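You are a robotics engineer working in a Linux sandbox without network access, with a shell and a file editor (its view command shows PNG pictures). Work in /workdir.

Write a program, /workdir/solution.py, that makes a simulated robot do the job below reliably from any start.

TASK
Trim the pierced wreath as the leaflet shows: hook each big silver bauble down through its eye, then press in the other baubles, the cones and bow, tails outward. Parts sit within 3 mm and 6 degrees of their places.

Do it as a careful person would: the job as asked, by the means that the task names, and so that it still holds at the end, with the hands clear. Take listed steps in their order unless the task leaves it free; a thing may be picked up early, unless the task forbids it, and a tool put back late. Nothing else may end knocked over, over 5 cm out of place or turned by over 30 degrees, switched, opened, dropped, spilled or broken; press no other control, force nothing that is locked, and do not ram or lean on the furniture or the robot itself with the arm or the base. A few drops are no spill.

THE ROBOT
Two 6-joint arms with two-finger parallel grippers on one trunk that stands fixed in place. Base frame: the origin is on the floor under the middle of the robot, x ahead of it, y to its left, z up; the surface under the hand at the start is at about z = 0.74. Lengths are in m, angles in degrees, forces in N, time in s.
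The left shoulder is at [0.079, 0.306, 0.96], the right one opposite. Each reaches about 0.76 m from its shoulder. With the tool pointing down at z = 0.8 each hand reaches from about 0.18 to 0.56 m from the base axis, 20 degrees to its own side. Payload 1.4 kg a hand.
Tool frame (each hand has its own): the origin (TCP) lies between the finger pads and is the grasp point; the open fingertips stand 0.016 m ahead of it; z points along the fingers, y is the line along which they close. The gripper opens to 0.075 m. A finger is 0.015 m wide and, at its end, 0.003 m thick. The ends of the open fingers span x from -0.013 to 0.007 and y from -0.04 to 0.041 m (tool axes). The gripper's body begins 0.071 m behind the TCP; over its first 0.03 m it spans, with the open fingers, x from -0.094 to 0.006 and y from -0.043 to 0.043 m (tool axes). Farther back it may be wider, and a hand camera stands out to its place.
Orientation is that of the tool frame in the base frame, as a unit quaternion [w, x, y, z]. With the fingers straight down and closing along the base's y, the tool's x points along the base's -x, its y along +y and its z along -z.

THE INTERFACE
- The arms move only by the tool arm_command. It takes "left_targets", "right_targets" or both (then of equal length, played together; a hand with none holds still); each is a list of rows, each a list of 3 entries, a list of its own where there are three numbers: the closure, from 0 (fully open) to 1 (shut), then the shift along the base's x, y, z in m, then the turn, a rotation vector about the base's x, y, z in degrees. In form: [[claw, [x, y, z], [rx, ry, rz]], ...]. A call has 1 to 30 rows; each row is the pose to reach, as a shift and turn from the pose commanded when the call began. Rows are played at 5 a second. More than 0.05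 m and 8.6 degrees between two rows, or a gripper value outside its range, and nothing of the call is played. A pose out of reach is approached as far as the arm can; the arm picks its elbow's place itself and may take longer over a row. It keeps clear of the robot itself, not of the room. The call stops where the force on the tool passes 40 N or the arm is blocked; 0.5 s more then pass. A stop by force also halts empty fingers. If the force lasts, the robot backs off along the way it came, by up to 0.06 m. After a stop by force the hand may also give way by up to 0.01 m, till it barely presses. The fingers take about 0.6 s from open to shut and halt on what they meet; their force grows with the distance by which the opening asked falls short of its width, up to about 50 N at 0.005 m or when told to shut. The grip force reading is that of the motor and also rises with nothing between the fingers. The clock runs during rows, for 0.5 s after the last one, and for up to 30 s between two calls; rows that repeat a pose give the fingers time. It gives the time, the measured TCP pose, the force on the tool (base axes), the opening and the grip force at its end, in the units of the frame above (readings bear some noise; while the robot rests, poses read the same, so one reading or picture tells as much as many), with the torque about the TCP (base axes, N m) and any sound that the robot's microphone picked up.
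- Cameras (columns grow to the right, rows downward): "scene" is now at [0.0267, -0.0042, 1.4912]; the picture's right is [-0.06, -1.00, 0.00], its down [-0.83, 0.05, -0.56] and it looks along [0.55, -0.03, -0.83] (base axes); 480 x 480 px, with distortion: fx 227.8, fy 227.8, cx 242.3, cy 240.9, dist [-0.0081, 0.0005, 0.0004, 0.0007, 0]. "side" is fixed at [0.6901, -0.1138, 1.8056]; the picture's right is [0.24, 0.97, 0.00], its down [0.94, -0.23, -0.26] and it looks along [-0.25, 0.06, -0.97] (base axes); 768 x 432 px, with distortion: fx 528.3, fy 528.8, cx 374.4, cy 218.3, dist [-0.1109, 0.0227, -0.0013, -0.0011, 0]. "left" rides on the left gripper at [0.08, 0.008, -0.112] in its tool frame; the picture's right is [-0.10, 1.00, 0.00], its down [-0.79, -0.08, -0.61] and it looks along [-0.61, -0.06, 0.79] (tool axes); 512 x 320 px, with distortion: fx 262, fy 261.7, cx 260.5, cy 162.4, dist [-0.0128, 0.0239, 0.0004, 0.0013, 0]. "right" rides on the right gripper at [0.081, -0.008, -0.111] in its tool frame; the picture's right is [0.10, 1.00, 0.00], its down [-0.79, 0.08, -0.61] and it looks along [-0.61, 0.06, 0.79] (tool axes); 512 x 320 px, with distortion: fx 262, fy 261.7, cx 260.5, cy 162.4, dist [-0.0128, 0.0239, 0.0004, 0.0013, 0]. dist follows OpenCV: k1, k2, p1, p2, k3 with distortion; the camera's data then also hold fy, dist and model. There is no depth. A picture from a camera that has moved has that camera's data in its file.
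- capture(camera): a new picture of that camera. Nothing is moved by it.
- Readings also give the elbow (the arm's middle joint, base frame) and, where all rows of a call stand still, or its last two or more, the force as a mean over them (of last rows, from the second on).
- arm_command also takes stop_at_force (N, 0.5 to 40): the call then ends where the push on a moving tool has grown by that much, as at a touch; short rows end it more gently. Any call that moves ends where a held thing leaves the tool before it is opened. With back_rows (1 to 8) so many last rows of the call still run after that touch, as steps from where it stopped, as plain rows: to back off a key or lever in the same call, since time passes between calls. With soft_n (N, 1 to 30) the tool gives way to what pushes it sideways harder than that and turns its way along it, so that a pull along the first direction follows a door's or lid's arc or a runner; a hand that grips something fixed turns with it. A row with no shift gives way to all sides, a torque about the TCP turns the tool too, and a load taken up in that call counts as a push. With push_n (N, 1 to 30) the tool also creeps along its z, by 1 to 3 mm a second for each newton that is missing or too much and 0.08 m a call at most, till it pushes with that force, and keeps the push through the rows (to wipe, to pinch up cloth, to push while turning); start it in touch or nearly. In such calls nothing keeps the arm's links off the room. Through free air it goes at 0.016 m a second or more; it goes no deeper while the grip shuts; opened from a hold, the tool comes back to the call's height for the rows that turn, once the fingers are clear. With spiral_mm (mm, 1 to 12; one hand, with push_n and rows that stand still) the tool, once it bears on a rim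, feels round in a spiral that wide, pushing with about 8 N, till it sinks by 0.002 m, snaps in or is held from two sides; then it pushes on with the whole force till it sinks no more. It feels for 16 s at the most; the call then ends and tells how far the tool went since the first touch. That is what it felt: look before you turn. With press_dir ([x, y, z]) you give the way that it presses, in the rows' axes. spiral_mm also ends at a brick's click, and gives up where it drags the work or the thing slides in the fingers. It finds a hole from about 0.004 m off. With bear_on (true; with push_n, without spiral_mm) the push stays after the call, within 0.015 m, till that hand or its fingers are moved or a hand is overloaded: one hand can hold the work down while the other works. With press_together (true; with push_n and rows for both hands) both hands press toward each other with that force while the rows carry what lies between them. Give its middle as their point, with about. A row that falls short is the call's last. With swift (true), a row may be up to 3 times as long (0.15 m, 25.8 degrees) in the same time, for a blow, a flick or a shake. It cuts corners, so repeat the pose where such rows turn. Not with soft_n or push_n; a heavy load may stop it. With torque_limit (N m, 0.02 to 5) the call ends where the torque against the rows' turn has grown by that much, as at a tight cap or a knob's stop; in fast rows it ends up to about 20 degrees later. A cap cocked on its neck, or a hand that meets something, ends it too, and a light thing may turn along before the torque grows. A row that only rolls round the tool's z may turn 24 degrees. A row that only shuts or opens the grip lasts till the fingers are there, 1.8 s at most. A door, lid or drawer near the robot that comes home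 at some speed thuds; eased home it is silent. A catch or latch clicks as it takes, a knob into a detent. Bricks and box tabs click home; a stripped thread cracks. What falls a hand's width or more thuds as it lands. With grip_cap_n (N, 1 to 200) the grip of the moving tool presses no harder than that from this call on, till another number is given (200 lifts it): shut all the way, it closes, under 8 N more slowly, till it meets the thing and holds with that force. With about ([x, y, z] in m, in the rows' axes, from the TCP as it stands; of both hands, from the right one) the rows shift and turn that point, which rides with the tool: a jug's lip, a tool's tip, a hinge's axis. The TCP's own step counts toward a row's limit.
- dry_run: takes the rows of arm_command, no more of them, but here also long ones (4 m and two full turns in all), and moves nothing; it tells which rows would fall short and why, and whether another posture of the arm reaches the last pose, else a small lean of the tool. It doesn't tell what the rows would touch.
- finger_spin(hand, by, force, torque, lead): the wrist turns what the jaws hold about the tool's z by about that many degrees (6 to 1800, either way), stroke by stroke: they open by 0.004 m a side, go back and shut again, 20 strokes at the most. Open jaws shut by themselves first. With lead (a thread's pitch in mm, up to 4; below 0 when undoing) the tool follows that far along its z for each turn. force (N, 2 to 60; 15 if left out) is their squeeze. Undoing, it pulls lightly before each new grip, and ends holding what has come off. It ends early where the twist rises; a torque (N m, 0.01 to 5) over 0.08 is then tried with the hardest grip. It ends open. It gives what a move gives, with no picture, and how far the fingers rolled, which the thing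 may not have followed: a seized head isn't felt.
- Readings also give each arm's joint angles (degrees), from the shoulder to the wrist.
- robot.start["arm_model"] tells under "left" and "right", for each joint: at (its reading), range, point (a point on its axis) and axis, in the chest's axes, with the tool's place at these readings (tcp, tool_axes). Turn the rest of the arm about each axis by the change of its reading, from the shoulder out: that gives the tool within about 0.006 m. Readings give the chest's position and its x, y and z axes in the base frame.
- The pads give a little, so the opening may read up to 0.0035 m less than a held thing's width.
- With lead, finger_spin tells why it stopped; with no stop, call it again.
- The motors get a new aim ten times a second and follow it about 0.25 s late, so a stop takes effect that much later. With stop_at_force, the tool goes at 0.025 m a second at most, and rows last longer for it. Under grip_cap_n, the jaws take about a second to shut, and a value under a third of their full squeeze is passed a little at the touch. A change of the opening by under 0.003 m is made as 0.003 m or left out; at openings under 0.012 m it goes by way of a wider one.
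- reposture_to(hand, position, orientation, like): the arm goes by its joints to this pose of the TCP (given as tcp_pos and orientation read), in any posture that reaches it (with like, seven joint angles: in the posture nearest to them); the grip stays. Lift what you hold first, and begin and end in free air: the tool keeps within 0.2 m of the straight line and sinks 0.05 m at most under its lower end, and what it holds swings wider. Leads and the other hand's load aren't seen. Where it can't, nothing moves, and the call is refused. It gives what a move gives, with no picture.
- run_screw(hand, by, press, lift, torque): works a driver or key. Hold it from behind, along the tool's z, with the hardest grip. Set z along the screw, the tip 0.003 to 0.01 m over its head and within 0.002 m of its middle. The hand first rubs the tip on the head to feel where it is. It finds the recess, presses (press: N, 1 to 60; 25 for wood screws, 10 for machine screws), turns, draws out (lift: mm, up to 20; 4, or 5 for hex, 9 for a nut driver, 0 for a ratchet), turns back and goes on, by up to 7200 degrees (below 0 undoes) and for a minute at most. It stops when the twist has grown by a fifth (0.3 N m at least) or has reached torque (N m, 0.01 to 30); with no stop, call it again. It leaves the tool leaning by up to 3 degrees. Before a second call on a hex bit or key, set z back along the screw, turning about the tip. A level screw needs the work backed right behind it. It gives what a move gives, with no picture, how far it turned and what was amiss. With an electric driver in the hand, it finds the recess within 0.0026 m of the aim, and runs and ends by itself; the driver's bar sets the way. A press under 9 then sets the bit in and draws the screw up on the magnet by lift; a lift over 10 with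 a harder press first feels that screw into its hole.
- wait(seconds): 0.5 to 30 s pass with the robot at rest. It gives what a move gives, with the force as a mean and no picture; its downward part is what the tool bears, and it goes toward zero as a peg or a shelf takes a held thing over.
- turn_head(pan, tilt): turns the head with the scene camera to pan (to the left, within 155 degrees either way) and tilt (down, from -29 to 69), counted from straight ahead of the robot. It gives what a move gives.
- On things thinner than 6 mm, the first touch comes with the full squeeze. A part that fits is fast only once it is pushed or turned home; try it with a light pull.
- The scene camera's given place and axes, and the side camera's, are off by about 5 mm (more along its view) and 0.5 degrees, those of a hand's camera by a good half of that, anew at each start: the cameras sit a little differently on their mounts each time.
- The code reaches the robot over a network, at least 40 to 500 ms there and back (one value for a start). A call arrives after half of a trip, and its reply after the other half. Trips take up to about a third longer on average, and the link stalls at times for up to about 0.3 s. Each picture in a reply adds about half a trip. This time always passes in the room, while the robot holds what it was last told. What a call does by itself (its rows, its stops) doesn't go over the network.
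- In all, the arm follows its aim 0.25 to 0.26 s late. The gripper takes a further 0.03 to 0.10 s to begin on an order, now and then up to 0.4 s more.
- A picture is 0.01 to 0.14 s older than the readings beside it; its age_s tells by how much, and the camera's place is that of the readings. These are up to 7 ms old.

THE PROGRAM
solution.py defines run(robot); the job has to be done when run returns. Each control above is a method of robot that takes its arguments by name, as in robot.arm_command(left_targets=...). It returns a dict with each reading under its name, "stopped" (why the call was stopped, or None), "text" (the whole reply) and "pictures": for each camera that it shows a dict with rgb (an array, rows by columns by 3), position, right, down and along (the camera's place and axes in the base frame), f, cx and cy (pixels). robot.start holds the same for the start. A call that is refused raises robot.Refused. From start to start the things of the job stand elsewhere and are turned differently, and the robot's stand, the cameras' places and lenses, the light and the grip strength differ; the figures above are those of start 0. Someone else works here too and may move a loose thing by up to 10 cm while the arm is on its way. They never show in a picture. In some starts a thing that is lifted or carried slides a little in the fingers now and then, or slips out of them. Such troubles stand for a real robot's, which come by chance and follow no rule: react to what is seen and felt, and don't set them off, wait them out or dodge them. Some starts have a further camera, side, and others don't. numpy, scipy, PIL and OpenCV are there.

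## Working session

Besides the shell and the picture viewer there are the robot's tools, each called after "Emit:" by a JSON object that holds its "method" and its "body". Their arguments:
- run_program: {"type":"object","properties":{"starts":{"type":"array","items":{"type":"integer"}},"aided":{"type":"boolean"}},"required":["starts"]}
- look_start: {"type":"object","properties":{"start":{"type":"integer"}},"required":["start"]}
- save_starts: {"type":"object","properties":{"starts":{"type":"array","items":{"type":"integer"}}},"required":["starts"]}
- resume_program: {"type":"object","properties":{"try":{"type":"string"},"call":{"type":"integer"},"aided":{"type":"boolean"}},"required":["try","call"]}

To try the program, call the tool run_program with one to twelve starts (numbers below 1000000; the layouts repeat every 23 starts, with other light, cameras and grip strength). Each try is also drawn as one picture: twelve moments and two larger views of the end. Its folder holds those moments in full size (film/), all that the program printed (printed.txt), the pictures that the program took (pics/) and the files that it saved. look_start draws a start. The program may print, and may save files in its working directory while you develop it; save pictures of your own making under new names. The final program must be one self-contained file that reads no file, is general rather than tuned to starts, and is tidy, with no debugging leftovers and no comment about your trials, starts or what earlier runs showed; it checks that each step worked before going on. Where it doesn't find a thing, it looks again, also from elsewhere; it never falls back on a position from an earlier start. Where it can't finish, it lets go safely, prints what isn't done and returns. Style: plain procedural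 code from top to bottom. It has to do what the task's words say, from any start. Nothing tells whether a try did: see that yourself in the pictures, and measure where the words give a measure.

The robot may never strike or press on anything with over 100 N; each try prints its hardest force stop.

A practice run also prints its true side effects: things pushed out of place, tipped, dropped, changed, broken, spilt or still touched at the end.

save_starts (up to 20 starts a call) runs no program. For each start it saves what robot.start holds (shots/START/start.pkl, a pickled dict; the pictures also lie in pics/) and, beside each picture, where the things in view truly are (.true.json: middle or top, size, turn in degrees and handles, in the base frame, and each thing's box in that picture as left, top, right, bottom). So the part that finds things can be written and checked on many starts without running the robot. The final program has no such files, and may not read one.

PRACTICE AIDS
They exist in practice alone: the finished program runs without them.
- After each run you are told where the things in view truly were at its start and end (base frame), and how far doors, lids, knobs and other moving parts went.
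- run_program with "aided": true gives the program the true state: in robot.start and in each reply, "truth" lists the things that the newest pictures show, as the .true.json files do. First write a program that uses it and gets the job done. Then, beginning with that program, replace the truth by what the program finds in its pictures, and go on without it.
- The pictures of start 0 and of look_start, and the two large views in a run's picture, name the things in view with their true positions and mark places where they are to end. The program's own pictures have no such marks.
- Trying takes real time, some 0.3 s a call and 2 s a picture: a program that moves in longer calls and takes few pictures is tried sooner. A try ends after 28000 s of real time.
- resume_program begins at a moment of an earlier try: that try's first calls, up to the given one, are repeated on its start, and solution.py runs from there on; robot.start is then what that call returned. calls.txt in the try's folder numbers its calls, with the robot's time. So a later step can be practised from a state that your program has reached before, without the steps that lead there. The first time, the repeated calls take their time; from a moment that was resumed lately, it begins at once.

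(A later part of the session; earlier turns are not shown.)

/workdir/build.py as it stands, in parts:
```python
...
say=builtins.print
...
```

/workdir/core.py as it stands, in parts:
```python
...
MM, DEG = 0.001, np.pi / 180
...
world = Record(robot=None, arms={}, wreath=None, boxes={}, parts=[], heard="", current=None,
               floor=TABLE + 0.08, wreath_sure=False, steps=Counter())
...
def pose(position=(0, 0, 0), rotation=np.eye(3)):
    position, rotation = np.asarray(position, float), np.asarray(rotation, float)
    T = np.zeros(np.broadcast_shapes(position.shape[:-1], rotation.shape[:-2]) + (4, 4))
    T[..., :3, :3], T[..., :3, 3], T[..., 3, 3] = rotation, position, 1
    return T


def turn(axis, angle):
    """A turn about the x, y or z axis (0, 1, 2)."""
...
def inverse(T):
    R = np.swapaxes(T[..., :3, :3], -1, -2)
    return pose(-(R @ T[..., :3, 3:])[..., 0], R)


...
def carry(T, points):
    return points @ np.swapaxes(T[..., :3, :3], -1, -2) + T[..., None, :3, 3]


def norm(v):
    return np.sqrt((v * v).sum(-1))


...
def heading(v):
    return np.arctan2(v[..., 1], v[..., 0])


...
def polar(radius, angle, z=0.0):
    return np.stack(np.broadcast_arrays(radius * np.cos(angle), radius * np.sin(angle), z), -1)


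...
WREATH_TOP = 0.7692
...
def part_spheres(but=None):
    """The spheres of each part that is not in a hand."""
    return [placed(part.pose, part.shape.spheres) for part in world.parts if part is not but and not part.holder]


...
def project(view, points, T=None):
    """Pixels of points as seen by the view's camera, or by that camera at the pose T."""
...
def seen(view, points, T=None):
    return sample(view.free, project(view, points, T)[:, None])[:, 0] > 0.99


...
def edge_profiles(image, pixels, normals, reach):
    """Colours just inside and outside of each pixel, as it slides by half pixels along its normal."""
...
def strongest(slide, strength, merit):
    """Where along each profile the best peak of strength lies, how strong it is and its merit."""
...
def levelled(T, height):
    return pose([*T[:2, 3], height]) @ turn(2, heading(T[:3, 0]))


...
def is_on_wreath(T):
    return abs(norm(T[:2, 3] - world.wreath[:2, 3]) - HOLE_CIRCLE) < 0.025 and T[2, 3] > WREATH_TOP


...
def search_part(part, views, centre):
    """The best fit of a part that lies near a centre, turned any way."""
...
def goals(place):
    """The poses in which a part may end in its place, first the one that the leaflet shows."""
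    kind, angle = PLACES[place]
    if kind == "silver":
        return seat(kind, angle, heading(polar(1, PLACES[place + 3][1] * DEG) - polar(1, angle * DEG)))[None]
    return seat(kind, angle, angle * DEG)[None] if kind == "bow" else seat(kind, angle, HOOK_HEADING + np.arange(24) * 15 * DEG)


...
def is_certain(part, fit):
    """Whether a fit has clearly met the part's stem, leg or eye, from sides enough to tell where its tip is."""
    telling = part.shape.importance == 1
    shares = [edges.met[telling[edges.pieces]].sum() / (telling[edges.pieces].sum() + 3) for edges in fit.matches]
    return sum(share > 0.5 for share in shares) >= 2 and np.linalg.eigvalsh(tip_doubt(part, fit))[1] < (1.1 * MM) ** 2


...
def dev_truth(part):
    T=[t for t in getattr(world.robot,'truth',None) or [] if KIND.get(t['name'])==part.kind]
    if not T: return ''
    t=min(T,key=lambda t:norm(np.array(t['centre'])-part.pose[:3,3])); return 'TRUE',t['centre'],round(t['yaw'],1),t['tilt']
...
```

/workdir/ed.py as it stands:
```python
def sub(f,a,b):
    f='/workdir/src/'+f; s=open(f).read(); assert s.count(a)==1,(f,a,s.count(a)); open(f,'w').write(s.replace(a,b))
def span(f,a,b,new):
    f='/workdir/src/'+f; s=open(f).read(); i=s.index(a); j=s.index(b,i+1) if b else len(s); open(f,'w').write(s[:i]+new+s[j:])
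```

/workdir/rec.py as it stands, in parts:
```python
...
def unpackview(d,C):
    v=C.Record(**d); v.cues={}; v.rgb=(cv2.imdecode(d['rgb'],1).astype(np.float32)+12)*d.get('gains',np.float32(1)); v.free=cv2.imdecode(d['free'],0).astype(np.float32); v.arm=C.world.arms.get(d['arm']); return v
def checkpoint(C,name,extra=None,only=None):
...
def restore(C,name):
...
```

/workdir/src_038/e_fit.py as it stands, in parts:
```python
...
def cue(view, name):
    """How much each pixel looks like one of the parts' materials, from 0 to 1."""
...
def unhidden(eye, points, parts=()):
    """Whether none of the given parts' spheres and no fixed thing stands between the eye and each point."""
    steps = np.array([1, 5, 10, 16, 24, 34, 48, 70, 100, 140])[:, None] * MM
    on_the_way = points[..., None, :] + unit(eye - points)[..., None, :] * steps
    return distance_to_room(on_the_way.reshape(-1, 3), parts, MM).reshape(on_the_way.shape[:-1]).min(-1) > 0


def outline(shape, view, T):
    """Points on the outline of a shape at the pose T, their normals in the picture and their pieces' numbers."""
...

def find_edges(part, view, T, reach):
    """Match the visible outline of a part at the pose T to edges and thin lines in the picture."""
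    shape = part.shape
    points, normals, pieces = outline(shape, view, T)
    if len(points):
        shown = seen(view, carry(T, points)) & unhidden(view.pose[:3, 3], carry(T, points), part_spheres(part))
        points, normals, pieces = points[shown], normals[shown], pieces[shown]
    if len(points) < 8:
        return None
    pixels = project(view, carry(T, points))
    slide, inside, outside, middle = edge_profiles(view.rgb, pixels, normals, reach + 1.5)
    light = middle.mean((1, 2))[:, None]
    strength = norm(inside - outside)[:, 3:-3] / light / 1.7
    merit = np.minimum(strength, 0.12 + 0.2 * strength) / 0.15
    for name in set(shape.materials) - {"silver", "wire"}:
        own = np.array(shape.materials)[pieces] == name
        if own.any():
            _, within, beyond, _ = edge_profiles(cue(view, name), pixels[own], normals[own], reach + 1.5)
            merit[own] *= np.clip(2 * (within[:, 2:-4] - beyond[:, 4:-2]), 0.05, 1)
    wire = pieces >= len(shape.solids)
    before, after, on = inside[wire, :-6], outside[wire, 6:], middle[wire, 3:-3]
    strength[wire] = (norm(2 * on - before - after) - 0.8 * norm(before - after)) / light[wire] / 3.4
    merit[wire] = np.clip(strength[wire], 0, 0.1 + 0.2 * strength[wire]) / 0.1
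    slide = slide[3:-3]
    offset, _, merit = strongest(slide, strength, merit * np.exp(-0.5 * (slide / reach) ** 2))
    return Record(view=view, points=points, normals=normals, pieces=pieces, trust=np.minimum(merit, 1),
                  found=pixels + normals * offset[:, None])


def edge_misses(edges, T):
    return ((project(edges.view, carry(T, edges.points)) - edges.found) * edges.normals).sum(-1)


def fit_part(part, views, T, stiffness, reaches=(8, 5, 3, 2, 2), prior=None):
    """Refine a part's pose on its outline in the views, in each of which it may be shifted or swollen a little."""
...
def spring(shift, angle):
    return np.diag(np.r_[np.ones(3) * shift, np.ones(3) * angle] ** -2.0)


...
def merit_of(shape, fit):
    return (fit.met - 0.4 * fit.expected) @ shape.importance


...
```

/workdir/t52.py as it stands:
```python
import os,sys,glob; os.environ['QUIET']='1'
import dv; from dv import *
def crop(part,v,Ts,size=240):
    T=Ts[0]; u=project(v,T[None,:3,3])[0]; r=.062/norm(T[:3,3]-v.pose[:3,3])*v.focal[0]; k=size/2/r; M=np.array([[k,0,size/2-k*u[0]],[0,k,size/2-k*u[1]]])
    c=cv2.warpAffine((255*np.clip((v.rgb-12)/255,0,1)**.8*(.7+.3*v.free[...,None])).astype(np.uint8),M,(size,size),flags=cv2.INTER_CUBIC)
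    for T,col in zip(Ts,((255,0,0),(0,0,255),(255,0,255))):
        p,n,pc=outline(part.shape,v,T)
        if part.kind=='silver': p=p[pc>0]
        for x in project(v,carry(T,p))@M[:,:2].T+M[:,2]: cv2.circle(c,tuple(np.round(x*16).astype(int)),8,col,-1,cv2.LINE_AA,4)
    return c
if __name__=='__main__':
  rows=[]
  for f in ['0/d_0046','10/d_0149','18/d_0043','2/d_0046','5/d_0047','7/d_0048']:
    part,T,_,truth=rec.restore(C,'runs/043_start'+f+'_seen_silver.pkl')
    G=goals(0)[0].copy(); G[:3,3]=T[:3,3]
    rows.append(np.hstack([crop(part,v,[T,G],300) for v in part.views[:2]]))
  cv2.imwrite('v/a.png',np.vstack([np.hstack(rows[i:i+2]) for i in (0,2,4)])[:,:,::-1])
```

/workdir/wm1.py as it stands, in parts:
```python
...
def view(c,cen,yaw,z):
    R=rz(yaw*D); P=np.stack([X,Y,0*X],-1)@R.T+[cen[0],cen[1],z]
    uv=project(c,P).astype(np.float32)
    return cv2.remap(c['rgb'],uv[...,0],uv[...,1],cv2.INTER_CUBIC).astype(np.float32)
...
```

View /workdir/v/a.png

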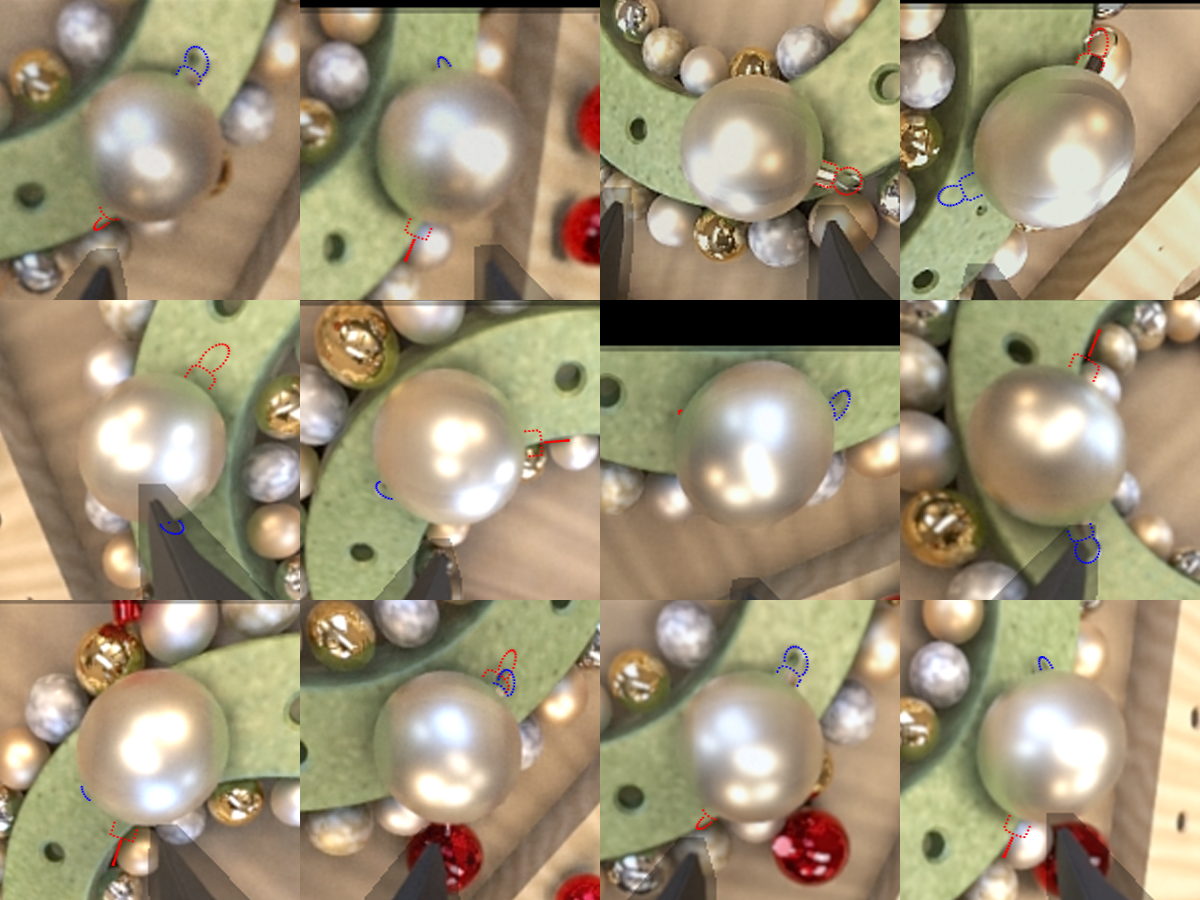

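```bash
cd /workdir; cat > t53.py <<'EOF'
from t52 import *
rows=[]
for f in ['0/d_0046','18/d_0043','5/d_0047']:
    part,T,_,truth=rec.restore(C,'runs/043_start'+f+'_seen_silver.pkl')
    G=goals(0)[0].copy(); G[:3,3]=T[:3,3]
    say(f,T[:3,3]*1e3,goals(0)[0][:3,3]*1e3,heading(G[:3,0])/DEG,[(t['centre'],t['yaw'],t['tilt']) for t in truth if 'eyed' in t['name']],[(t['centre'],t['yaw']) for t in truth if 'pierced' in t['name']],world.wreath[:3,3])
    ims=[]
    for v in part.views[:2]:
        u=project(v,T[None,:3,3])[0]; size=400; r=.062/norm(T[:3,3]-v.pose[:3,3])*v.focal[0]; k=size/2/r; M=np.array([[k,0,size/2-k*u[0]],[0,k,size/2-k*u[1]]])
        ims.append(cv2.warpAffine((255*np.clip((v.rgb-12)/255,0,1)**.8).astype(np.uint8),M,(size,size),flags=cv2.INTER_CUBIC))
    rows.append(np.vstack(ims))
cv2.imwrite('v/a.png',np.hstack(rows)[:,:,::-1])
EOF
python3 t53.py; python3 lg.py 043_start0 0 140
```

```text
0/d_0046 [ 462.64 -106.22  792.14] [ 462.83 -106.53  791.42] -18.731890229707794 [([0.409, 0.32, 0.786], -151.0, 114), ([0.472, -0.114, 0.788], 71.0, 115), ([0.559, 0.316, 0.786], -151.0, 114)] [([0.517, -0.012, 0.756], -90.0)] [ 0.52 -0.01  0.77]
18/d_0043 [365.46 -16.33 791.66] [365.5  -16.16 791.44] -18.35022509220742 [([0.376, -0.015, 0.788], 72.0, 113), ([0.405, 0.438, 0.786], -149.0, 114), ([0.48, 0.437, 0.786], -149.0, 114)] [([0.42, 0.087, 0.756], -89.0)] [0.42 0.08 0.77]
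5/d_0047 [ 411.26 -162.67  791.58] [ 411.11 -162.55  791.41] -19.043522176316277 [([0.346, 0.26, 0.786], -149.0, 114), ([0.421, -0.164, 0.788], 72.0, 117), ([0.496, 0.26, 0.786], -149.0, 114)] [([0.467, -0.063, 0.756], -90.0)] [ 0.46 -0.06  0.77]
S 0 n 4 t 8
 examine silver [487.6 317.1 790.4] z [0 -0.01 1] [128 18 27] [150 18 39] T483,318,786/-151/114
 off [24.7 423.6 -1 0.5 -1 138.2] False False
 plan cost 2.2 edges 2011 legs [(L,57,31,1.1),(put,0,30,1.1)]
 before the grip [-0.3 -0.2 0 -0 0 -0] [71 0 0] [80 0 0]
 at grip [0.2 0.6 0.6 -0.2 0.2 0.3] n=15 gap 66
 closed on 56.9 n=16 gap 55.4
   ~eyed 483,318,786/-151/114>470,-112,810/72/115 n18
 in hand [0.2 -0.1 -0.3 -0.6 0 -0.1] [66 12 19] [73 13 21] [0 19] doubt [0.4 0.8] T559,316,786/-151/114
   ~eyed 470,-112,810/72/115>471,-113,811/71/115 n24
 in hand [0.1 -0.2 -0.4 -0.7 1.1 -0.1] [108 23 41] [120 25 43] [0 19 22] doubt [0.3 0.7] T559,316,786/-151/114
   ~eyed 471,-113,811/71/115>472,-114,793/71/114 n34
 above [0.2 -0.5 -0.1 -0.1 -0.4 0] n=34 gap 55.4
   ~eyed 472,-114,793/71/114>471,-113,789/71/114 n36
 sunk [-0.2 0.1 -0.4 0.1 -0.2 0] stays 0.4 n=36 gap 55.4
 bears [-0.4 -0.3 0.6 -0 -0.2 -0] n=37 gap 55.4
 left at [0.4 0.3 -0.6 0 0.2 0]
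   ~eyed 471,-113,789/71/114>472,-114,788/71/115 n39
S 0 n 42 t 74
 examine silver [462.6 -106.2 792.1] z [0.68 0.54 -0.5] [115 10 28] [151 20 36] T472,-114,788/71/115
 off [-0.2 0.3 0.7 32.5 127.4 60.9] True False
 plan cost 3.3 edges 8545 legs [(R,57,5,1.0),(L,57,pass,1.2),(put,0,33,1.1)]
 before the grip [-0.1 0 0.1 -0.2 0.7 0.6] [66 7 13] [75 14 19]
 at grip [0.4 -0.5 1.1 0.1 -0.2 -0.2] n=56 gap 66
   ~eyed 472,-114,788/71/115>472,-114,790/71/114 n57
 closed on 56.9 n=57 gap 55.4
   ~eyed 472,-114,790/71/114>468,121,851/127/60 n59
 to pass [0.6 -0.5 1.3 -0.1 0.5 0.5] [74 9 9] [88 13 19] [-0.8 -0.2 0 -1.7 0.7 -0.1] T467,121,850/127/60
   ~eyed 468,121,851/127/60>467,121,849/127/60 n66
 at grip [1.1 0.1 0.3 -0 -0.1 0] n=69 gap 65.6
 closed on 56.9 n=70 gap 56.1
   ~eyed 467,121,849/127/60>466,122,850/129/59 n72
S 0 n 75 t 137
 plan cost 1.1 edges 1226 legs [(put,0,33,1.1)]
   ~eyed 466,122,850/129/59>456,-112,820/58/50 n77
 in hand [0.5 0 1.1 0.4 40.7 -0] [65 0 12] [76 0 14] [0 12] doubt [0.7 0.8] T456,-112,820/58/50
 in hand [0.7 0 1.2 -2 -7.7 -1.6] [80 17 26] [93 26 46] [0 10 16] doubt [0.4 1.1] T456,-112,820/58/50
 in hand [0.5 0.1 1.3 -0.8 -36.9 -0.9] [114 17 34] [126 28 57] [0 10 7 17] doubt [0.3 0.5] T457,-113,820/58/50
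 plan cost 3.1 edges 78725 legs [(put,0,5,1.0),(R,57,14,1.0),(put,0,14,1.0)]
   ~eyed 456,-112,820/58/50>466,82,819/111/35 n91
 in hand [0.3 -0 -0.6 -0.1 -0.9 0.3] [79 0 0] [85 0 0] [0 0] doubt [1.2 1.6] T465,83,819/111/35
   ~eyed 466,82,819/111/35>465,83,820/111/35 n95
 in hand [0.2 -0 -0.7 -0.1 -9.4 -1.1] [106 0 12] [119 0 12] [0 0 12] doubt [0.4 1.3] T465,83,820/111/35
 in hand [0.3 -0.1 -1.2 -0 -9.2 -1.1] [139 0 12] [163 0 12] [0 0 12 0] doubt [0.4 1.3] T465,84,821/111/35
 plan cost 3.1 edges 80166 legs [(put,0,13,1.0),(L,57,18,1.1),(put,0,18,1.0)]
   ~eyed 465,83,820/111/35>463,83,818/96/36 n102
 in hand [-0 0.3 0.7 0 -6.6 0.2] [85 0 6] [97 0 6] [6 0] doubt [0.5 1] T463,83,817/96/36
 in hand [-0.2 0.4 0.8 0.4 -7 0.6] [117 0 7] [136 0 10] [6 0 1] doubt [0.5 0.9] T463,83,817/96/36
no free way for the right arm
   ~eyed 463,83,818/96/36>463,84,816/96/36 n110
 in hand [0 0.5 0.6 -0.1 -6.5 0.2] [160 0 9] [178 0 11] [6 0 1 2] doubt [0.4 0.9] T462,85,816/96/36
 plan cost 3.2 edges 79169 legs [(put,0,20,1.1),(R,57,17,1.1),(put,0,17,1.0)]
   ~eyed 463,84,816/96/36>469,83,826/120/36 n113
 in hand [-0 -0.4 0.1 0.4 -1.1 1.1] [95 0 8] [106 0 8] [8 0] doubt [0.5 0.9] T470,83,826/120/36
 in hand [-0.2 -0.4 0.3 0.7 -1.2 0.8] [135 0 15] [154 0 16] [7 0 8] doubt [0.5 0.8] T470,83,826/120/36
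   ~eyed 469,83,826/120/36>471,87,804/120/38 n121
 above [0.3 -0.3 0.1 -0 -0.4 0.3] n=124 gap 55.8
   ~eyed 471,87,804/120/38>470,87,800/120/38 n125
 sunk [-0 -0.3 -0.4 -0 -0.3 0.3] stays 0.4 n=126 gap 55.8
 bears [-0.3 -0.9 0.8 -0.3 -0.2 0.3] n=127 gap 55.8
 left at [0.3 0.9 -0.8 0.3 0.2 -0.3]
S 0 n 132 t 268
 examine silver [462.3 90.3 791.9] z [-0.69 0.64 -0.33] [118 8 25] [142 27 32] T469,86,800/120/38
 off [-0.5 196.8 0.5 -7.2 -115.7 -51.8] False False
 plan cost 3.3 edges 8720 legs [(L,57,21,1.1),(R,57,pass,1.2),(put,0,13,1.0)]
 before the grip [-0 -0.2 -0.1 -0 -0.1 -0.1] [62 4 6] [75 17 10]
 at grip [-0.1 0.5 -0 0.1 0.1 -0] n=147 gap 65.6
 closed on 56.9 n=148 gap 55.4
   ~eyed 470,87,800/120/38>518,140,836/-179/83 n150
 to pass [-0.4 -0.2 -0 0.3 1.2 0.1] [59 0 0] [85 3 0] [-0.3 0 0 -0.8 -0.6 -0.1] T518,141,837/-179/83
   ~eyed 518,140,836/-179/83>519,141,837/-179/83 n155
 at grip [0.3 0 -1 -0 0.2 0.1] n=157 gap 65.6
 closed on 56.9 n=158 gap 55.4
```

View /workdir/v/a.png

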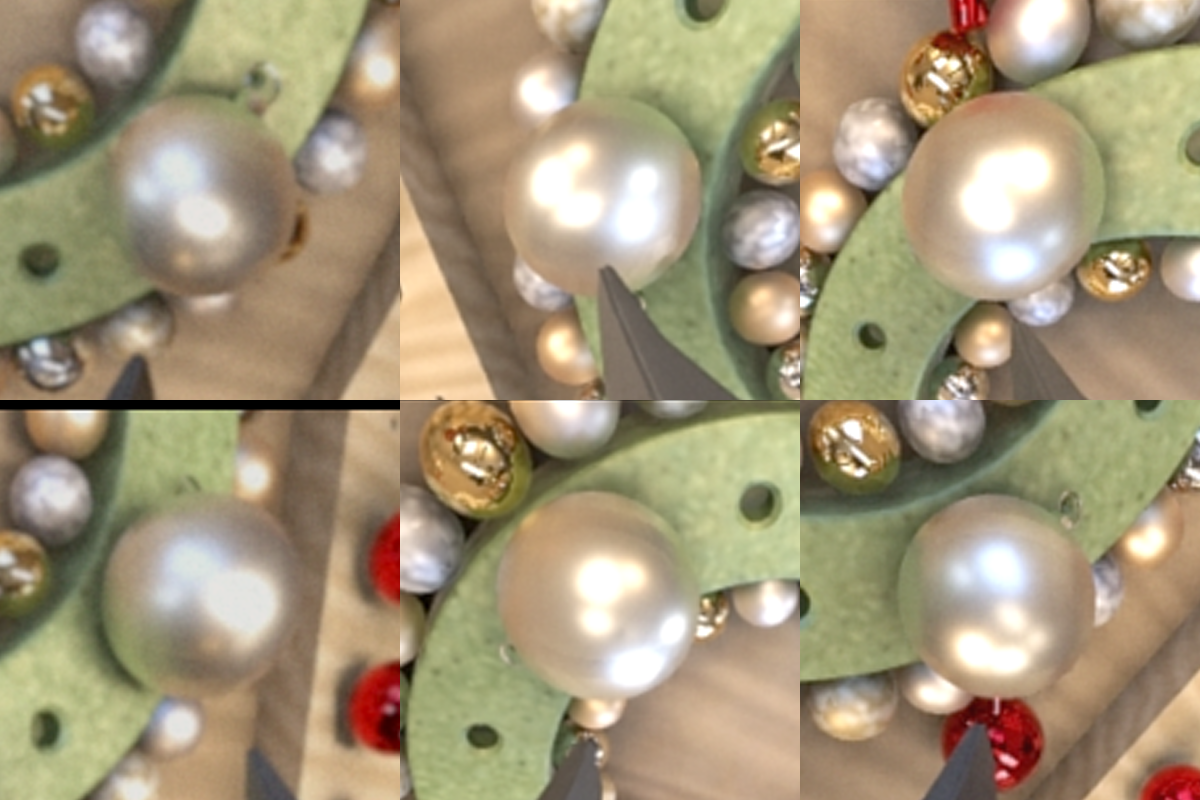

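```bash
cd /workdir; cp -r src src_044; cat > e8.py <<'EOF'
from ed import *
span('e_fit.py','def find_edges(','def edge_misses(','''def edge_merits(shape, view, pixels, normals, pieces, reach):
    """How much like the part's edge or wire the picture looks, as each outline point slides along its normal."""
    slide, inside, outside, middle = edge_profiles(view.rgb, pixels, normals, reach + 1.5)
    light = middle.mean((1, 2))[:, None]
    strength = norm(inside - outside)[:, 3:-3] / light / 1.7
    merit = np.minimum(strength, 0.12 + 0.2 * strength) / 0.15
    for name in set(shape.materials) - {"silver", "wire"}:
        own = np.array(shape.materials)[pieces] == name
        if own.any():
            _, within, beyond, _ = edge_profiles(cue(view, name), pixels[own], normals[own], reach + 1.5)
            merit[own] *= np.clip(2 * (within[:, 2:-4] - beyond[:, 4:-2]), 0.05, 1)
    wire = pieces >= len(shape.solids)
    before, after, on = inside[wire, :-6], outside[wire, 6:], middle[wire, 3:-3]
    strength[wire] = (norm(2 * on - before - after) - 0.8 * norm(before - after)) / light[wire] / 3.4
    merit[wire] = np.clip(strength[wire], 0, 0.1 + 0.2 * strength[wire]) / 0.1
    return slide[3:-3], strength, merit


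def find_edges(part, view, T, reach):
    """Match the visible outline of a part at the pose T to edges and thin lines in the picture."""
    points, normals, pieces = outline(part.shape, view, T)
    if len(points):
        shown = seen(view, carry(T, points)) & unhidden(view.pose[:3, 3], carry(T, points), part_spheres(part))
        points, normals, pieces = points[shown], normals[shown], pieces[shown]
    if len(points) < 8:
        return None
    pixels = project(view, carry(T, points))
    slide, strength, merit = edge_merits(part.shape, view, pixels, normals, pieces, reach)
    offset, _, merit = strongest(slide, strength, merit * np.exp(-0.5 * (slide / reach) ** 2))
    return Record(view=view, points=points, normals=normals, pieces=pieces, trust=np.minimum(merit, 1),
                  found=pixels + normals * offset[:, None])


def evidence(shape, edges):
    """The log odds that a part, not the clutter behind it, makes the edges met in a view."""
    slide, strength, merit = edge_merits(shape, edges.view, edges.found, edges.normals, edges.pieces, 12)
    peaks = (strength >= np.roll(strength, 1, 1)) & (strength >= np.roll(strength, -1, 1)) & (np.abs(slide) > 2)
    rivals = (peaks & (merit > np.maximum(0.6 * edges.trust, 0.2)[:, None])).sum(1)
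    chance = np.clip(0.04 + 0.13 * rivals, 0, 0.75)
    crowd = (norm(edges.found[:, None] - edges.found) < 1.5).sum(1)
    odds = np.where(edges.met, np.log(0.75 / chance), np.log(0.25 / (1 - chance)))
    return (odds / crowd) @ shape.importance[edges.pieces]


''')
EOF
python3 e8.py; python3 build.py; cat > t54.py <<'EOF'
from t52 import *
def true_axis(T,truth):
    W=[t for t in truth if 'pierced' in t['name']]; L=[t for t in truth if 'eyed' in t['name']]
    if not W or not L or not is_on_wreath(T): return None
    t=min(L,key=lambda t:norm(np.array(t['centre'])-T[:3,3]))
    M=levelled(pose(W[0]['centre'])@turn(2,W[0]['yaw']*DEG),WREATH_TOP); c=carry(world.wreath@inverse(M),np.array([t['centre']]))[0]
    d=c-T[:3,3]
    if norm(d)>.016: return None
    return polar(np.sin(t['tilt']*DEG),heading(d),np.cos(t['tilt']*DEG)),t
def axis(T): return T[:3,:3]@turn(1,114*DEG)[:3,2]
def ev(part,fit,only=True):
    sh=Record(**vars(part.shape)); sh.importance=np.array([0,.5,1])
    return np.array([evidence(sh,e) for e in fit.matches])
if __name__=='__main__':
  for f in sorted(glob.glob('runs/043*/d_*_seen_silver.pkl')):
    part,T,_,truth=rec.restore(C,f)
    a=true_axis(T,truth or [])
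    if a is None: continue
    a,t=a; e=np.arccos(np.clip(axis(T)@a,-1,1))/DEG
    fit=fit_part(part,part.views,T,spring(.001,.02),(2,))
    s='%s err %.0f tilt %d old %.0f new %s'%(f[14:-16],e,t['tilt'],merit_of(part.shape,fit),np.round(ev(part,fit)))
    if e>25 and abs(t['tilt']-114)<5:
        G=pose(T[:3,3])@turn(2,(t['yaw']-90)*DEG+heading(world.wreath[:3,0])-[x for x in truth if 'pierced' in x['name']][0]['yaw']*DEG)
        if axis(G)@a<0: G=G@turn(2,np.pi)
        g=fit_part(part,part.views,G,spring(.002,.05),(4,3,2))
        s+='   TRUE(%.0f) old %.0f new %s %s %s'%(np.arccos(axis(g.pose)@a)/DEG,merit_of(part.shape,g),np.round(ev(part,g)),g.met[1:],g.expected[1:])
    say(s)
EOF
python3 t54.py
```

```text
0/d_0046 err 133 tilt 115 old 20 new [0. 9.]   TRUE(4) old 14 new [6. 2.] [ 7. 19.] [11. 30.]
0/d_0139 err 72 tilt 38 old 19 new [1. 5.]
0/d_0198 err 123 tilt 120 old 17 new [-4. -0.]
0/d_0283 err 47 tilt 93 old 18 new [ 5. -6.]
0/d_0542 err 10 tilt 115 old 22 new [9. 2.]
10/d_0046 err 41 tilt 116 old 24 new [-2.  8. -2.]   TRUE(1) old 20 new [3. 6. 1.] [12. 21.] [12. 40.]
10/d_0149 err 7 tilt 113 old 29 new [4. 4.]
10/d_0193 err 46 tilt 111 old 25 new [4. 6.]   TRUE(40) old 3 new [-3.  1.] [ 8. 10.] [12. 36.]
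10/d_0325 err 4 tilt 116 old 31 new [2. 4. 8.]
10/d_0343 err 74 tilt 116 old 22 new [0. 1.]   TRUE(24) old 6 new [-2. -3.] [ 6. 16.] [18. 38.]
10/d_0427 err 5 tilt 115 old 27 new [22.  4.]
10/d_0450 err 5 tilt 111 old 35 new [15. 18.]
10/d_0475 err 3 tilt 118 old 27 new [ 8. 20.]
10/d_0495 err 2 tilt 113 old 24 new [5. 5.]
10/d_0516 err 2 tilt 115 old 22 new [13.  2.]
10/d_0561 err 1 tilt 113 old 26 new [30.  0.]
12/d_0038 err 3 tilt 115 old 20 new [ 0. 14.]
12/d_0120 err 2 tilt 110 old 22 new [9. 4.]
12/d_0139 err 1 tilt 113 old 25 new [6. 6.]
12/d_0184 err 1 tilt 115 old 32 new [14.  9.]
15/d_0040 err 3 tilt 115 old 19 new [16.  8.]
15/d_0083 err 4 tilt 114 old 23 new [ 8. 10.]
15/d_0124 err 1 tilt 114 old 33 new [22. 24.]
16/d_0038 err 1 tilt 114 old 28 new [8. 6.]
16/d_0084 err 2 tilt 114 old 35 new [24.  5.]
16/d_0121 err 2 tilt 113 old 31 new [7. 9.]
18/d_0043 err 136 tilt 113 old 14 new [-6.  6.]   TRUE(0) old 11 new [0. 3.] [0. 9.] [ 0. 12.]
18/d_0180 err 49 tilt 112 old 26 new [5. 2.]   TRUE(54) old 14 new [7. 0.] [ 7. 13.] [11. 19.]
18/d_0267 err 2 tilt 114 old 20 new [4. 4.]
18/d_0302 err 2 tilt 113 old 23 new [11.  2.]
18/d_0350 err 4 tilt 113 old 37 new [23. 26.]
2/d_0046 err 134 tilt 115 old 20 new [3. 9.]   TRUE(3) old 15 new [5. 3.] [ 5. 16.] [ 6. 20.]
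2/d_0163 err 73 tilt 49 old 22 new [-1. 10.]
2/d_0260 err 91 tilt 110 old 27 new [ 2. -0.]   TRUE(70) old 7 new [-3. -1.] [3. 8.] [ 5. 19.]
2/d_0325 err 109 tilt 120 old 21 new [5. 1.]
2/d_0449 err 4 tilt 112 old 28 new [6. 9.]
2/d_0468 err 6 tilt 109 old 35 new [ 6. 10.]
2/d_0487 err 2 tilt 114 old 22 new [ 7. 11.]
2/d_0528 err 3 tilt 114 old 36 new [ 7.  1. 25.]
20/d_0039 err 3 tilt 115 old 29 new [ 5. 12.]
20/d_0072 err 4 tilt 115 old 30 new [ 2. 25.]
20/d_0119 err 2 tilt 113 old 36 new [23.  5.]
4/d_0050 err 0 tilt 117 old 24 new [8. 4.]
4/d_0074 err 1 tilt 114 old 29 new [5. 6.]
4/d_0112 err 6 tilt 115 old 23 new [ 2. 14.]
4/d_0161 err 2 tilt 113 old 22 new [18.  6.]
5/d_0047 err 63 tilt 117 old 26 new [ 9. -3.]   TRUE(3) old 13 new [-1.  5.] [ 6. 12.] [ 6. 22.]
5/d_0123 err 125 tilt 108 old 18 new [ 8. -6.]
5/d_0252 err 2 tilt 118 old 61 new [24.  6. 10.  8.]
5/d_0283 err 1 tilt 115 old 31 new [7. 9.]
5/d_0340 err 0 tilt 116 old 33 new [19.  9.]
5/d_0389 err 1 tilt 114 old 33 new [15.  6.]
7/d_0048 err 132 tilt 116 old 24 new [3. 8.]   TRUE(1) old 13 new [3. 3.] [ 9. 17.] [11. 31.]
7/d_0195 err 96 tilt 32 old 23 new [ 0. -0.  2.]
7/d_0357 err 76 tilt 116 old 20 new [0. 0.]   TRUE(15) old 11 new [-0.  5.] [ 0. 13.] [ 0. 23.]
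7/d_0499 err 4 tilt 114 old 16 new [6. 1.]
9/d_0077 err 4 tilt 116 old 18 new [12. -1.  3.]
9/d_0097 err 2 tilt 111 old 26 new [7. 7.]
9/d_0118 err 3 tilt 113 old 24 new [11.  4.]
9/d_0162 err 1 tilt 114 old 29 new [6. 8.]
9/d_0213 err 2 tilt 110 old 37 new [39. 16.]
9/d_0235 err 3 tilt 118 old 23 new [8. 4.]
9/d_0257 err 2 tilt 113 old 29 new [ 6. 15.]
9/d_0473 err 2 tilt 113 old 26 new [ 6. 13.]
```

```bash
cd /workdir; cat > t55.py <<'EOF'
from t52 import *
import time
old=C.merit_of
def new(shape,fit):
    odds=[evidence(shape,e) for e in fit.matches]
    return 0.6*(sum(odds)-0.5*max(odds,default=0))
kind=sys.argv[1]; rows=[]; n=0
files=sorted(glob.glob('runs/04[0-3]*/d_*_seen_%s.pkl'%kind)+glob.glob('runs/036*/d_*_seen_%s.pkl'%kind))[::int(sys.argv[2])]
for f in files:
    part,T,_,truth=rec.restore(C,f); out=[]
    for m in (old,new):
        C.merit_of=m; C.random=np.random.default_rng(1); part.pose=pose(T[:3,3]); t0=time.time()
        fit=search_part(part,part.views,T[:3,3]); out.append(fit)
    d=[norm(carry(fit.pose,part.shape.marks[:1])-carry(T,part.shape.marks[:1]))[0]*1e3 for fit in out]; n+=1
    if max(d)>3:
        say(len(rows),f[5:],np.round(d),'%.1fs'%(time.time()-t0),[np.round([evidence(part.shape,e) for e in x.matches]) for x in out],dev_truth(part))
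        rows.append(np.hstack([crop(part,v,[out[0].pose,out[1].pose],200) for v in part.views[-2:]]))
say(n)
rows+=[0*rows[0]]*(-len(rows)%3) if rows else []
if rows: cv2.imwrite('v/a.png',np.vstack([np.hstack(rows[i:i+3]) for i in range(0,min(len(rows),18),3)])[:,:,::-1])
EOF
time python3 t55.py hook 1
```

```text
Traceback (most recent call last):
  File "/workdir/t55.py", line 13, in <module>
    fit=search_part(part,part.views,T[:3,3]); out.append(fit)
  File "/workdir/core.py", line 1350, in search_part
    return fit_any_way(part, views, centre)
  File "/workdir/core.py", line 1368, in fit_any_way
    fits = [loose(T) for T in (pose(centre, part.pose[:3, :3]), *starts)]
            ~~~~~^^^
  File "/workdir/core.py", line 1245, in fit_part
    own = np.linalg.inv(H[6:, 6:] + np.diag((VIEW_NOISE * [edges.view.slack, edges.view.slack, 1]) ** -2))
                                                           ^^^^^^^^^^^^^^^^
AttributeError: 'types.SimpleNamespace' object has no attribute 'slack'

real	0m0.422s
user	0m0.581s
sys	0m0.040s
```

```bash
cd /workdir; sed -i "s/v.cues={}; /v.cues={}; v.slack=d.get('slack',1); /" rec.py; time python3 t55.py hook 1
```

```text
0 036_start10/d_0578_seen_hook.pkl [20. 41.] 0.4s [array([31., 22.]), array([27., 35.])] 
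1 043_start12/d_0247_seen_hook.pkl [26. 32.] 0.4s [array([94., 83.]), array([89., 88.])] 
2 043_start16/d_0480_seen_hook.pkl [53. 53.] 0.7s [array([78.,  3., 40., 52.]), array([78.,  3., 40., 52.])] 
3 043_start4/d_0438_seen_hook.pkl [50. 50.] 0.5s [array([ 26.,  28., -13.]), array([ 26.,  28., -13.])] 
4 043_start4/d_0453_seen_hook.pkl [5. 5.] 0.4s [array([62., 21.]), array([62., 21.])] 
5 043_start4/d_0489_seen_hook.pkl [39. 30.] 0.4s [array([ 25., -18.]), array([ 37., -11.])] 
6 043_start4/d_0502_seen_hook.pkl [5. 5.] 0.5s [array([40., 10., 28.]), array([40., 10., 28.])] 
7 043_start4/d_0511_seen_hook.pkl [64. 67.] 0.5s [array([-9., -1.,  4.]), array([-4.,  6.])] 
8 043_start4/d_0517_seen_hook.pkl [39. 39.] 0.4s [array([-8., 47.]), array([-8., 47.])] 
9 043_start5/d_0433_seen_hook.pkl [4. 4.] 0.4s [array([89., 88.]), array([89., 88.])] 
10 043_start5/d_0497_seen_hook.pkl [10. 10.] 0.5s [array([-6., 15., 48.]), array([-6., 15., 48.])] 
11 043_start9/d_0315_seen_hook.pkl [5. 5.] 0.4s [array([48., 56.]), array([48., 56.])] 
67
real	0m57.921s
user	0m57.322s
sys	0m0.767s
```

View /workdir/v/a.png

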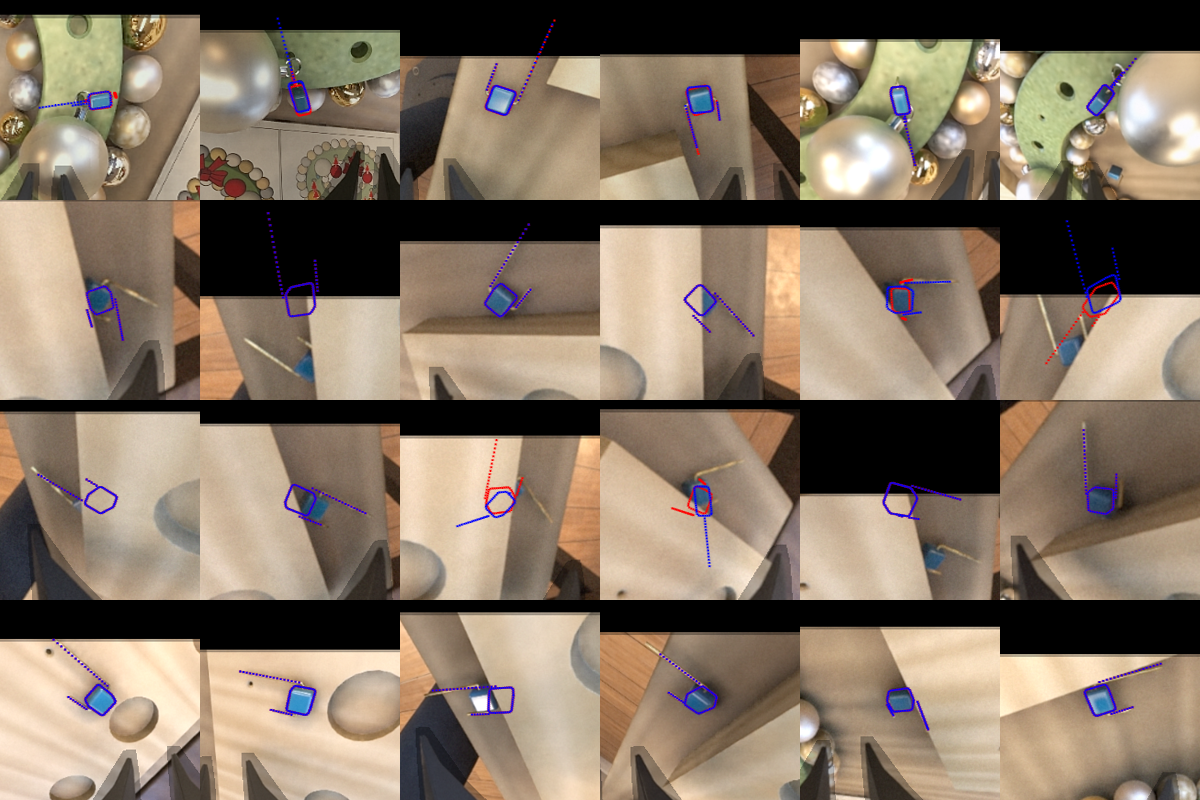

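```bash
cd /workdir; cat > t56.py <<'EOF'
from t52 import *
for pat in sys.argv[1:]:
  out=[]
  for f in sorted(glob.glob('runs/043*/d_*_%s.pkl'%pat)+glob.glob('runs/036*/d_*_%s.pkl'%pat)):
    part,T,_,truth=rec.restore(C,f)
    fit=fit_part(part,part.views,T,spring(.001,.02),(2,))
    sh=Record(**vars(part.shape)); sh.importance=part.shape.importance*(np.arange(len(sh.materials))>0)
    e=sorted([round(evidence(sh,x)) for x in fit.matches])[::-1]
    out.append(('' if is_certain(part,fit) else '?')+'/'.join(map(str,e)))
  say(pat,' '.join(out))
EOF
python3 t56.py hand_silver hand_hook hand_red hand_gold hand_cone hand_bow seen_red seen_gold seen_cone seen_bow seen_hook
```

```text
hand_silver 17/10/0 ?9/2/0/-5 ?1/0/0/0 ?12/0/0/-3 6/2/0 ?6/0/-1/-5 ?1/1/0/0 4/3/0/-4 ?2/2/0/-5 ?6/3/0/-1 ?7/3/0/-4 4/1/0 17/9 3/1/1/0 2/1/0/0 4/2/1 ?2/0/0/-1 ?1/0/0/0 2/1/0/0 8/2/0/-3 ?9/3/0/-4 ?11/0/0/-3 ?16/0/-1/-8 18/4 39/1 7/5 5/3/0 1/1/0/0 5/4/1/0 2/2/1/0 3/2/0/0 2/1/1/0 6/2/2/0 25/5 2/1/1/0 51/1 29/2 30/4 40/2 20/6/0 ?0/-4 7/3/3/-13 8/1 12/1/0 33/2 17/4 6/3 7/7/2/0 12/9 3/1/-5 5/1/1 2/0/-2/-6 ?1/1/1/0 ?1/0/-5 4/0/-10 3/2/1/0 6/5/2/-4 1/0/0/-3 6/3/1 4/3/-4 ?14/0/-1/-2 ?1/0/0/0 3/2/0/0 7/5 15/13 26/1 27/2/-1 28/16 34/2/0 4/3/3/0 16/10/0 17/4/0/-3 3/3 3/2/-4 2/0/0 ?0/0/-1/-1 2/1/0/0 ?5/1/0/-4 2/1/0 ?4/1/1/0 19/5 27/2 34/0 33/2/1 18/4/3 22/11/0 ?3/0/0/-5 ?0/-1/-4/-4 ?4/4/0/-13 ?11/5/0/-4 ?3/0/-4/-13 ?8/1 ?3/0/-3/-13 ?0/0/-13/-24 ?5/0 ?-1/-2/-5/-11 ?8/5/2/-3 ?3/3/0 3/1/-3 4/2/-1/-5 ?1/0/0/-3 4/1/0/0 2/1/0/0 2/2/0 8/6/0 19/4 5/1/0 5/4/0/0 4/2/0/-2 3/3/0/-1 ?2/1/1/0 6/4/1/0
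hand_hook ?1/0 32/3/0 22/21 33/23 40/25 32/19 22/8 27/13 27/15 11/9/-1 21/10/6/2 13/13 23/19/-2 ?14/-4/-22 32/10 25/25 28/25 29/12 29/27 25/12 39/25/7 44/34 30/23 32/17
hand_red 41/35/-5 34/25/0 57/44 38/24/20/0 46/34 34/29/0 34/33/0 30/22/0
hand_gold 40/26/0 51/37/0 37/31/0
hand_cone ?0/0 ?0/0 42/16/0
hand_bow 324/124
seen_red ?0/0/0 ?0/0/0 40/18/0 ?0/0/0 39/35 53/28 20/20/0/-26 ?0/0/0 ?0/0/0
seen_gold 21/15/13 50/21/0/0 ?0/0/0
seen_cone 82/43 76/66 67/20 108/67 ?0/0/0/0 ?0/0/0/0
seen_bow 564/522
seen_hook 15/10 38/34 67/45 20/16/9 7/2 ?25/-12 38/37 45/40 62/50 68/30/23 66/56 56/56 39/21 ?46/3 50/43 34/30 36/29 32/9 36/20 46/36/25 58/37 ?43/5 60/50 67/45/8/4 69/17 13/6/2/-4 24/14/13 54/35 41/30/30/29 56/26/22 48/41 28/23 48/30 39/27 20/9 39/37 ?60/-1 56/29 43/41 43/32 28/28 30/27 54/25 45/29 35/29 31/29/22 45/22/20/17 22/13 28/11 29/25 46/34/29 50/27/24/23 35/25 28/22 54/23/20 46/33/29 43/39 40/24 42/25 29/26/16 37/33 20/10 45/29/12 ?27/-9 32/25 29/9 41/39
```

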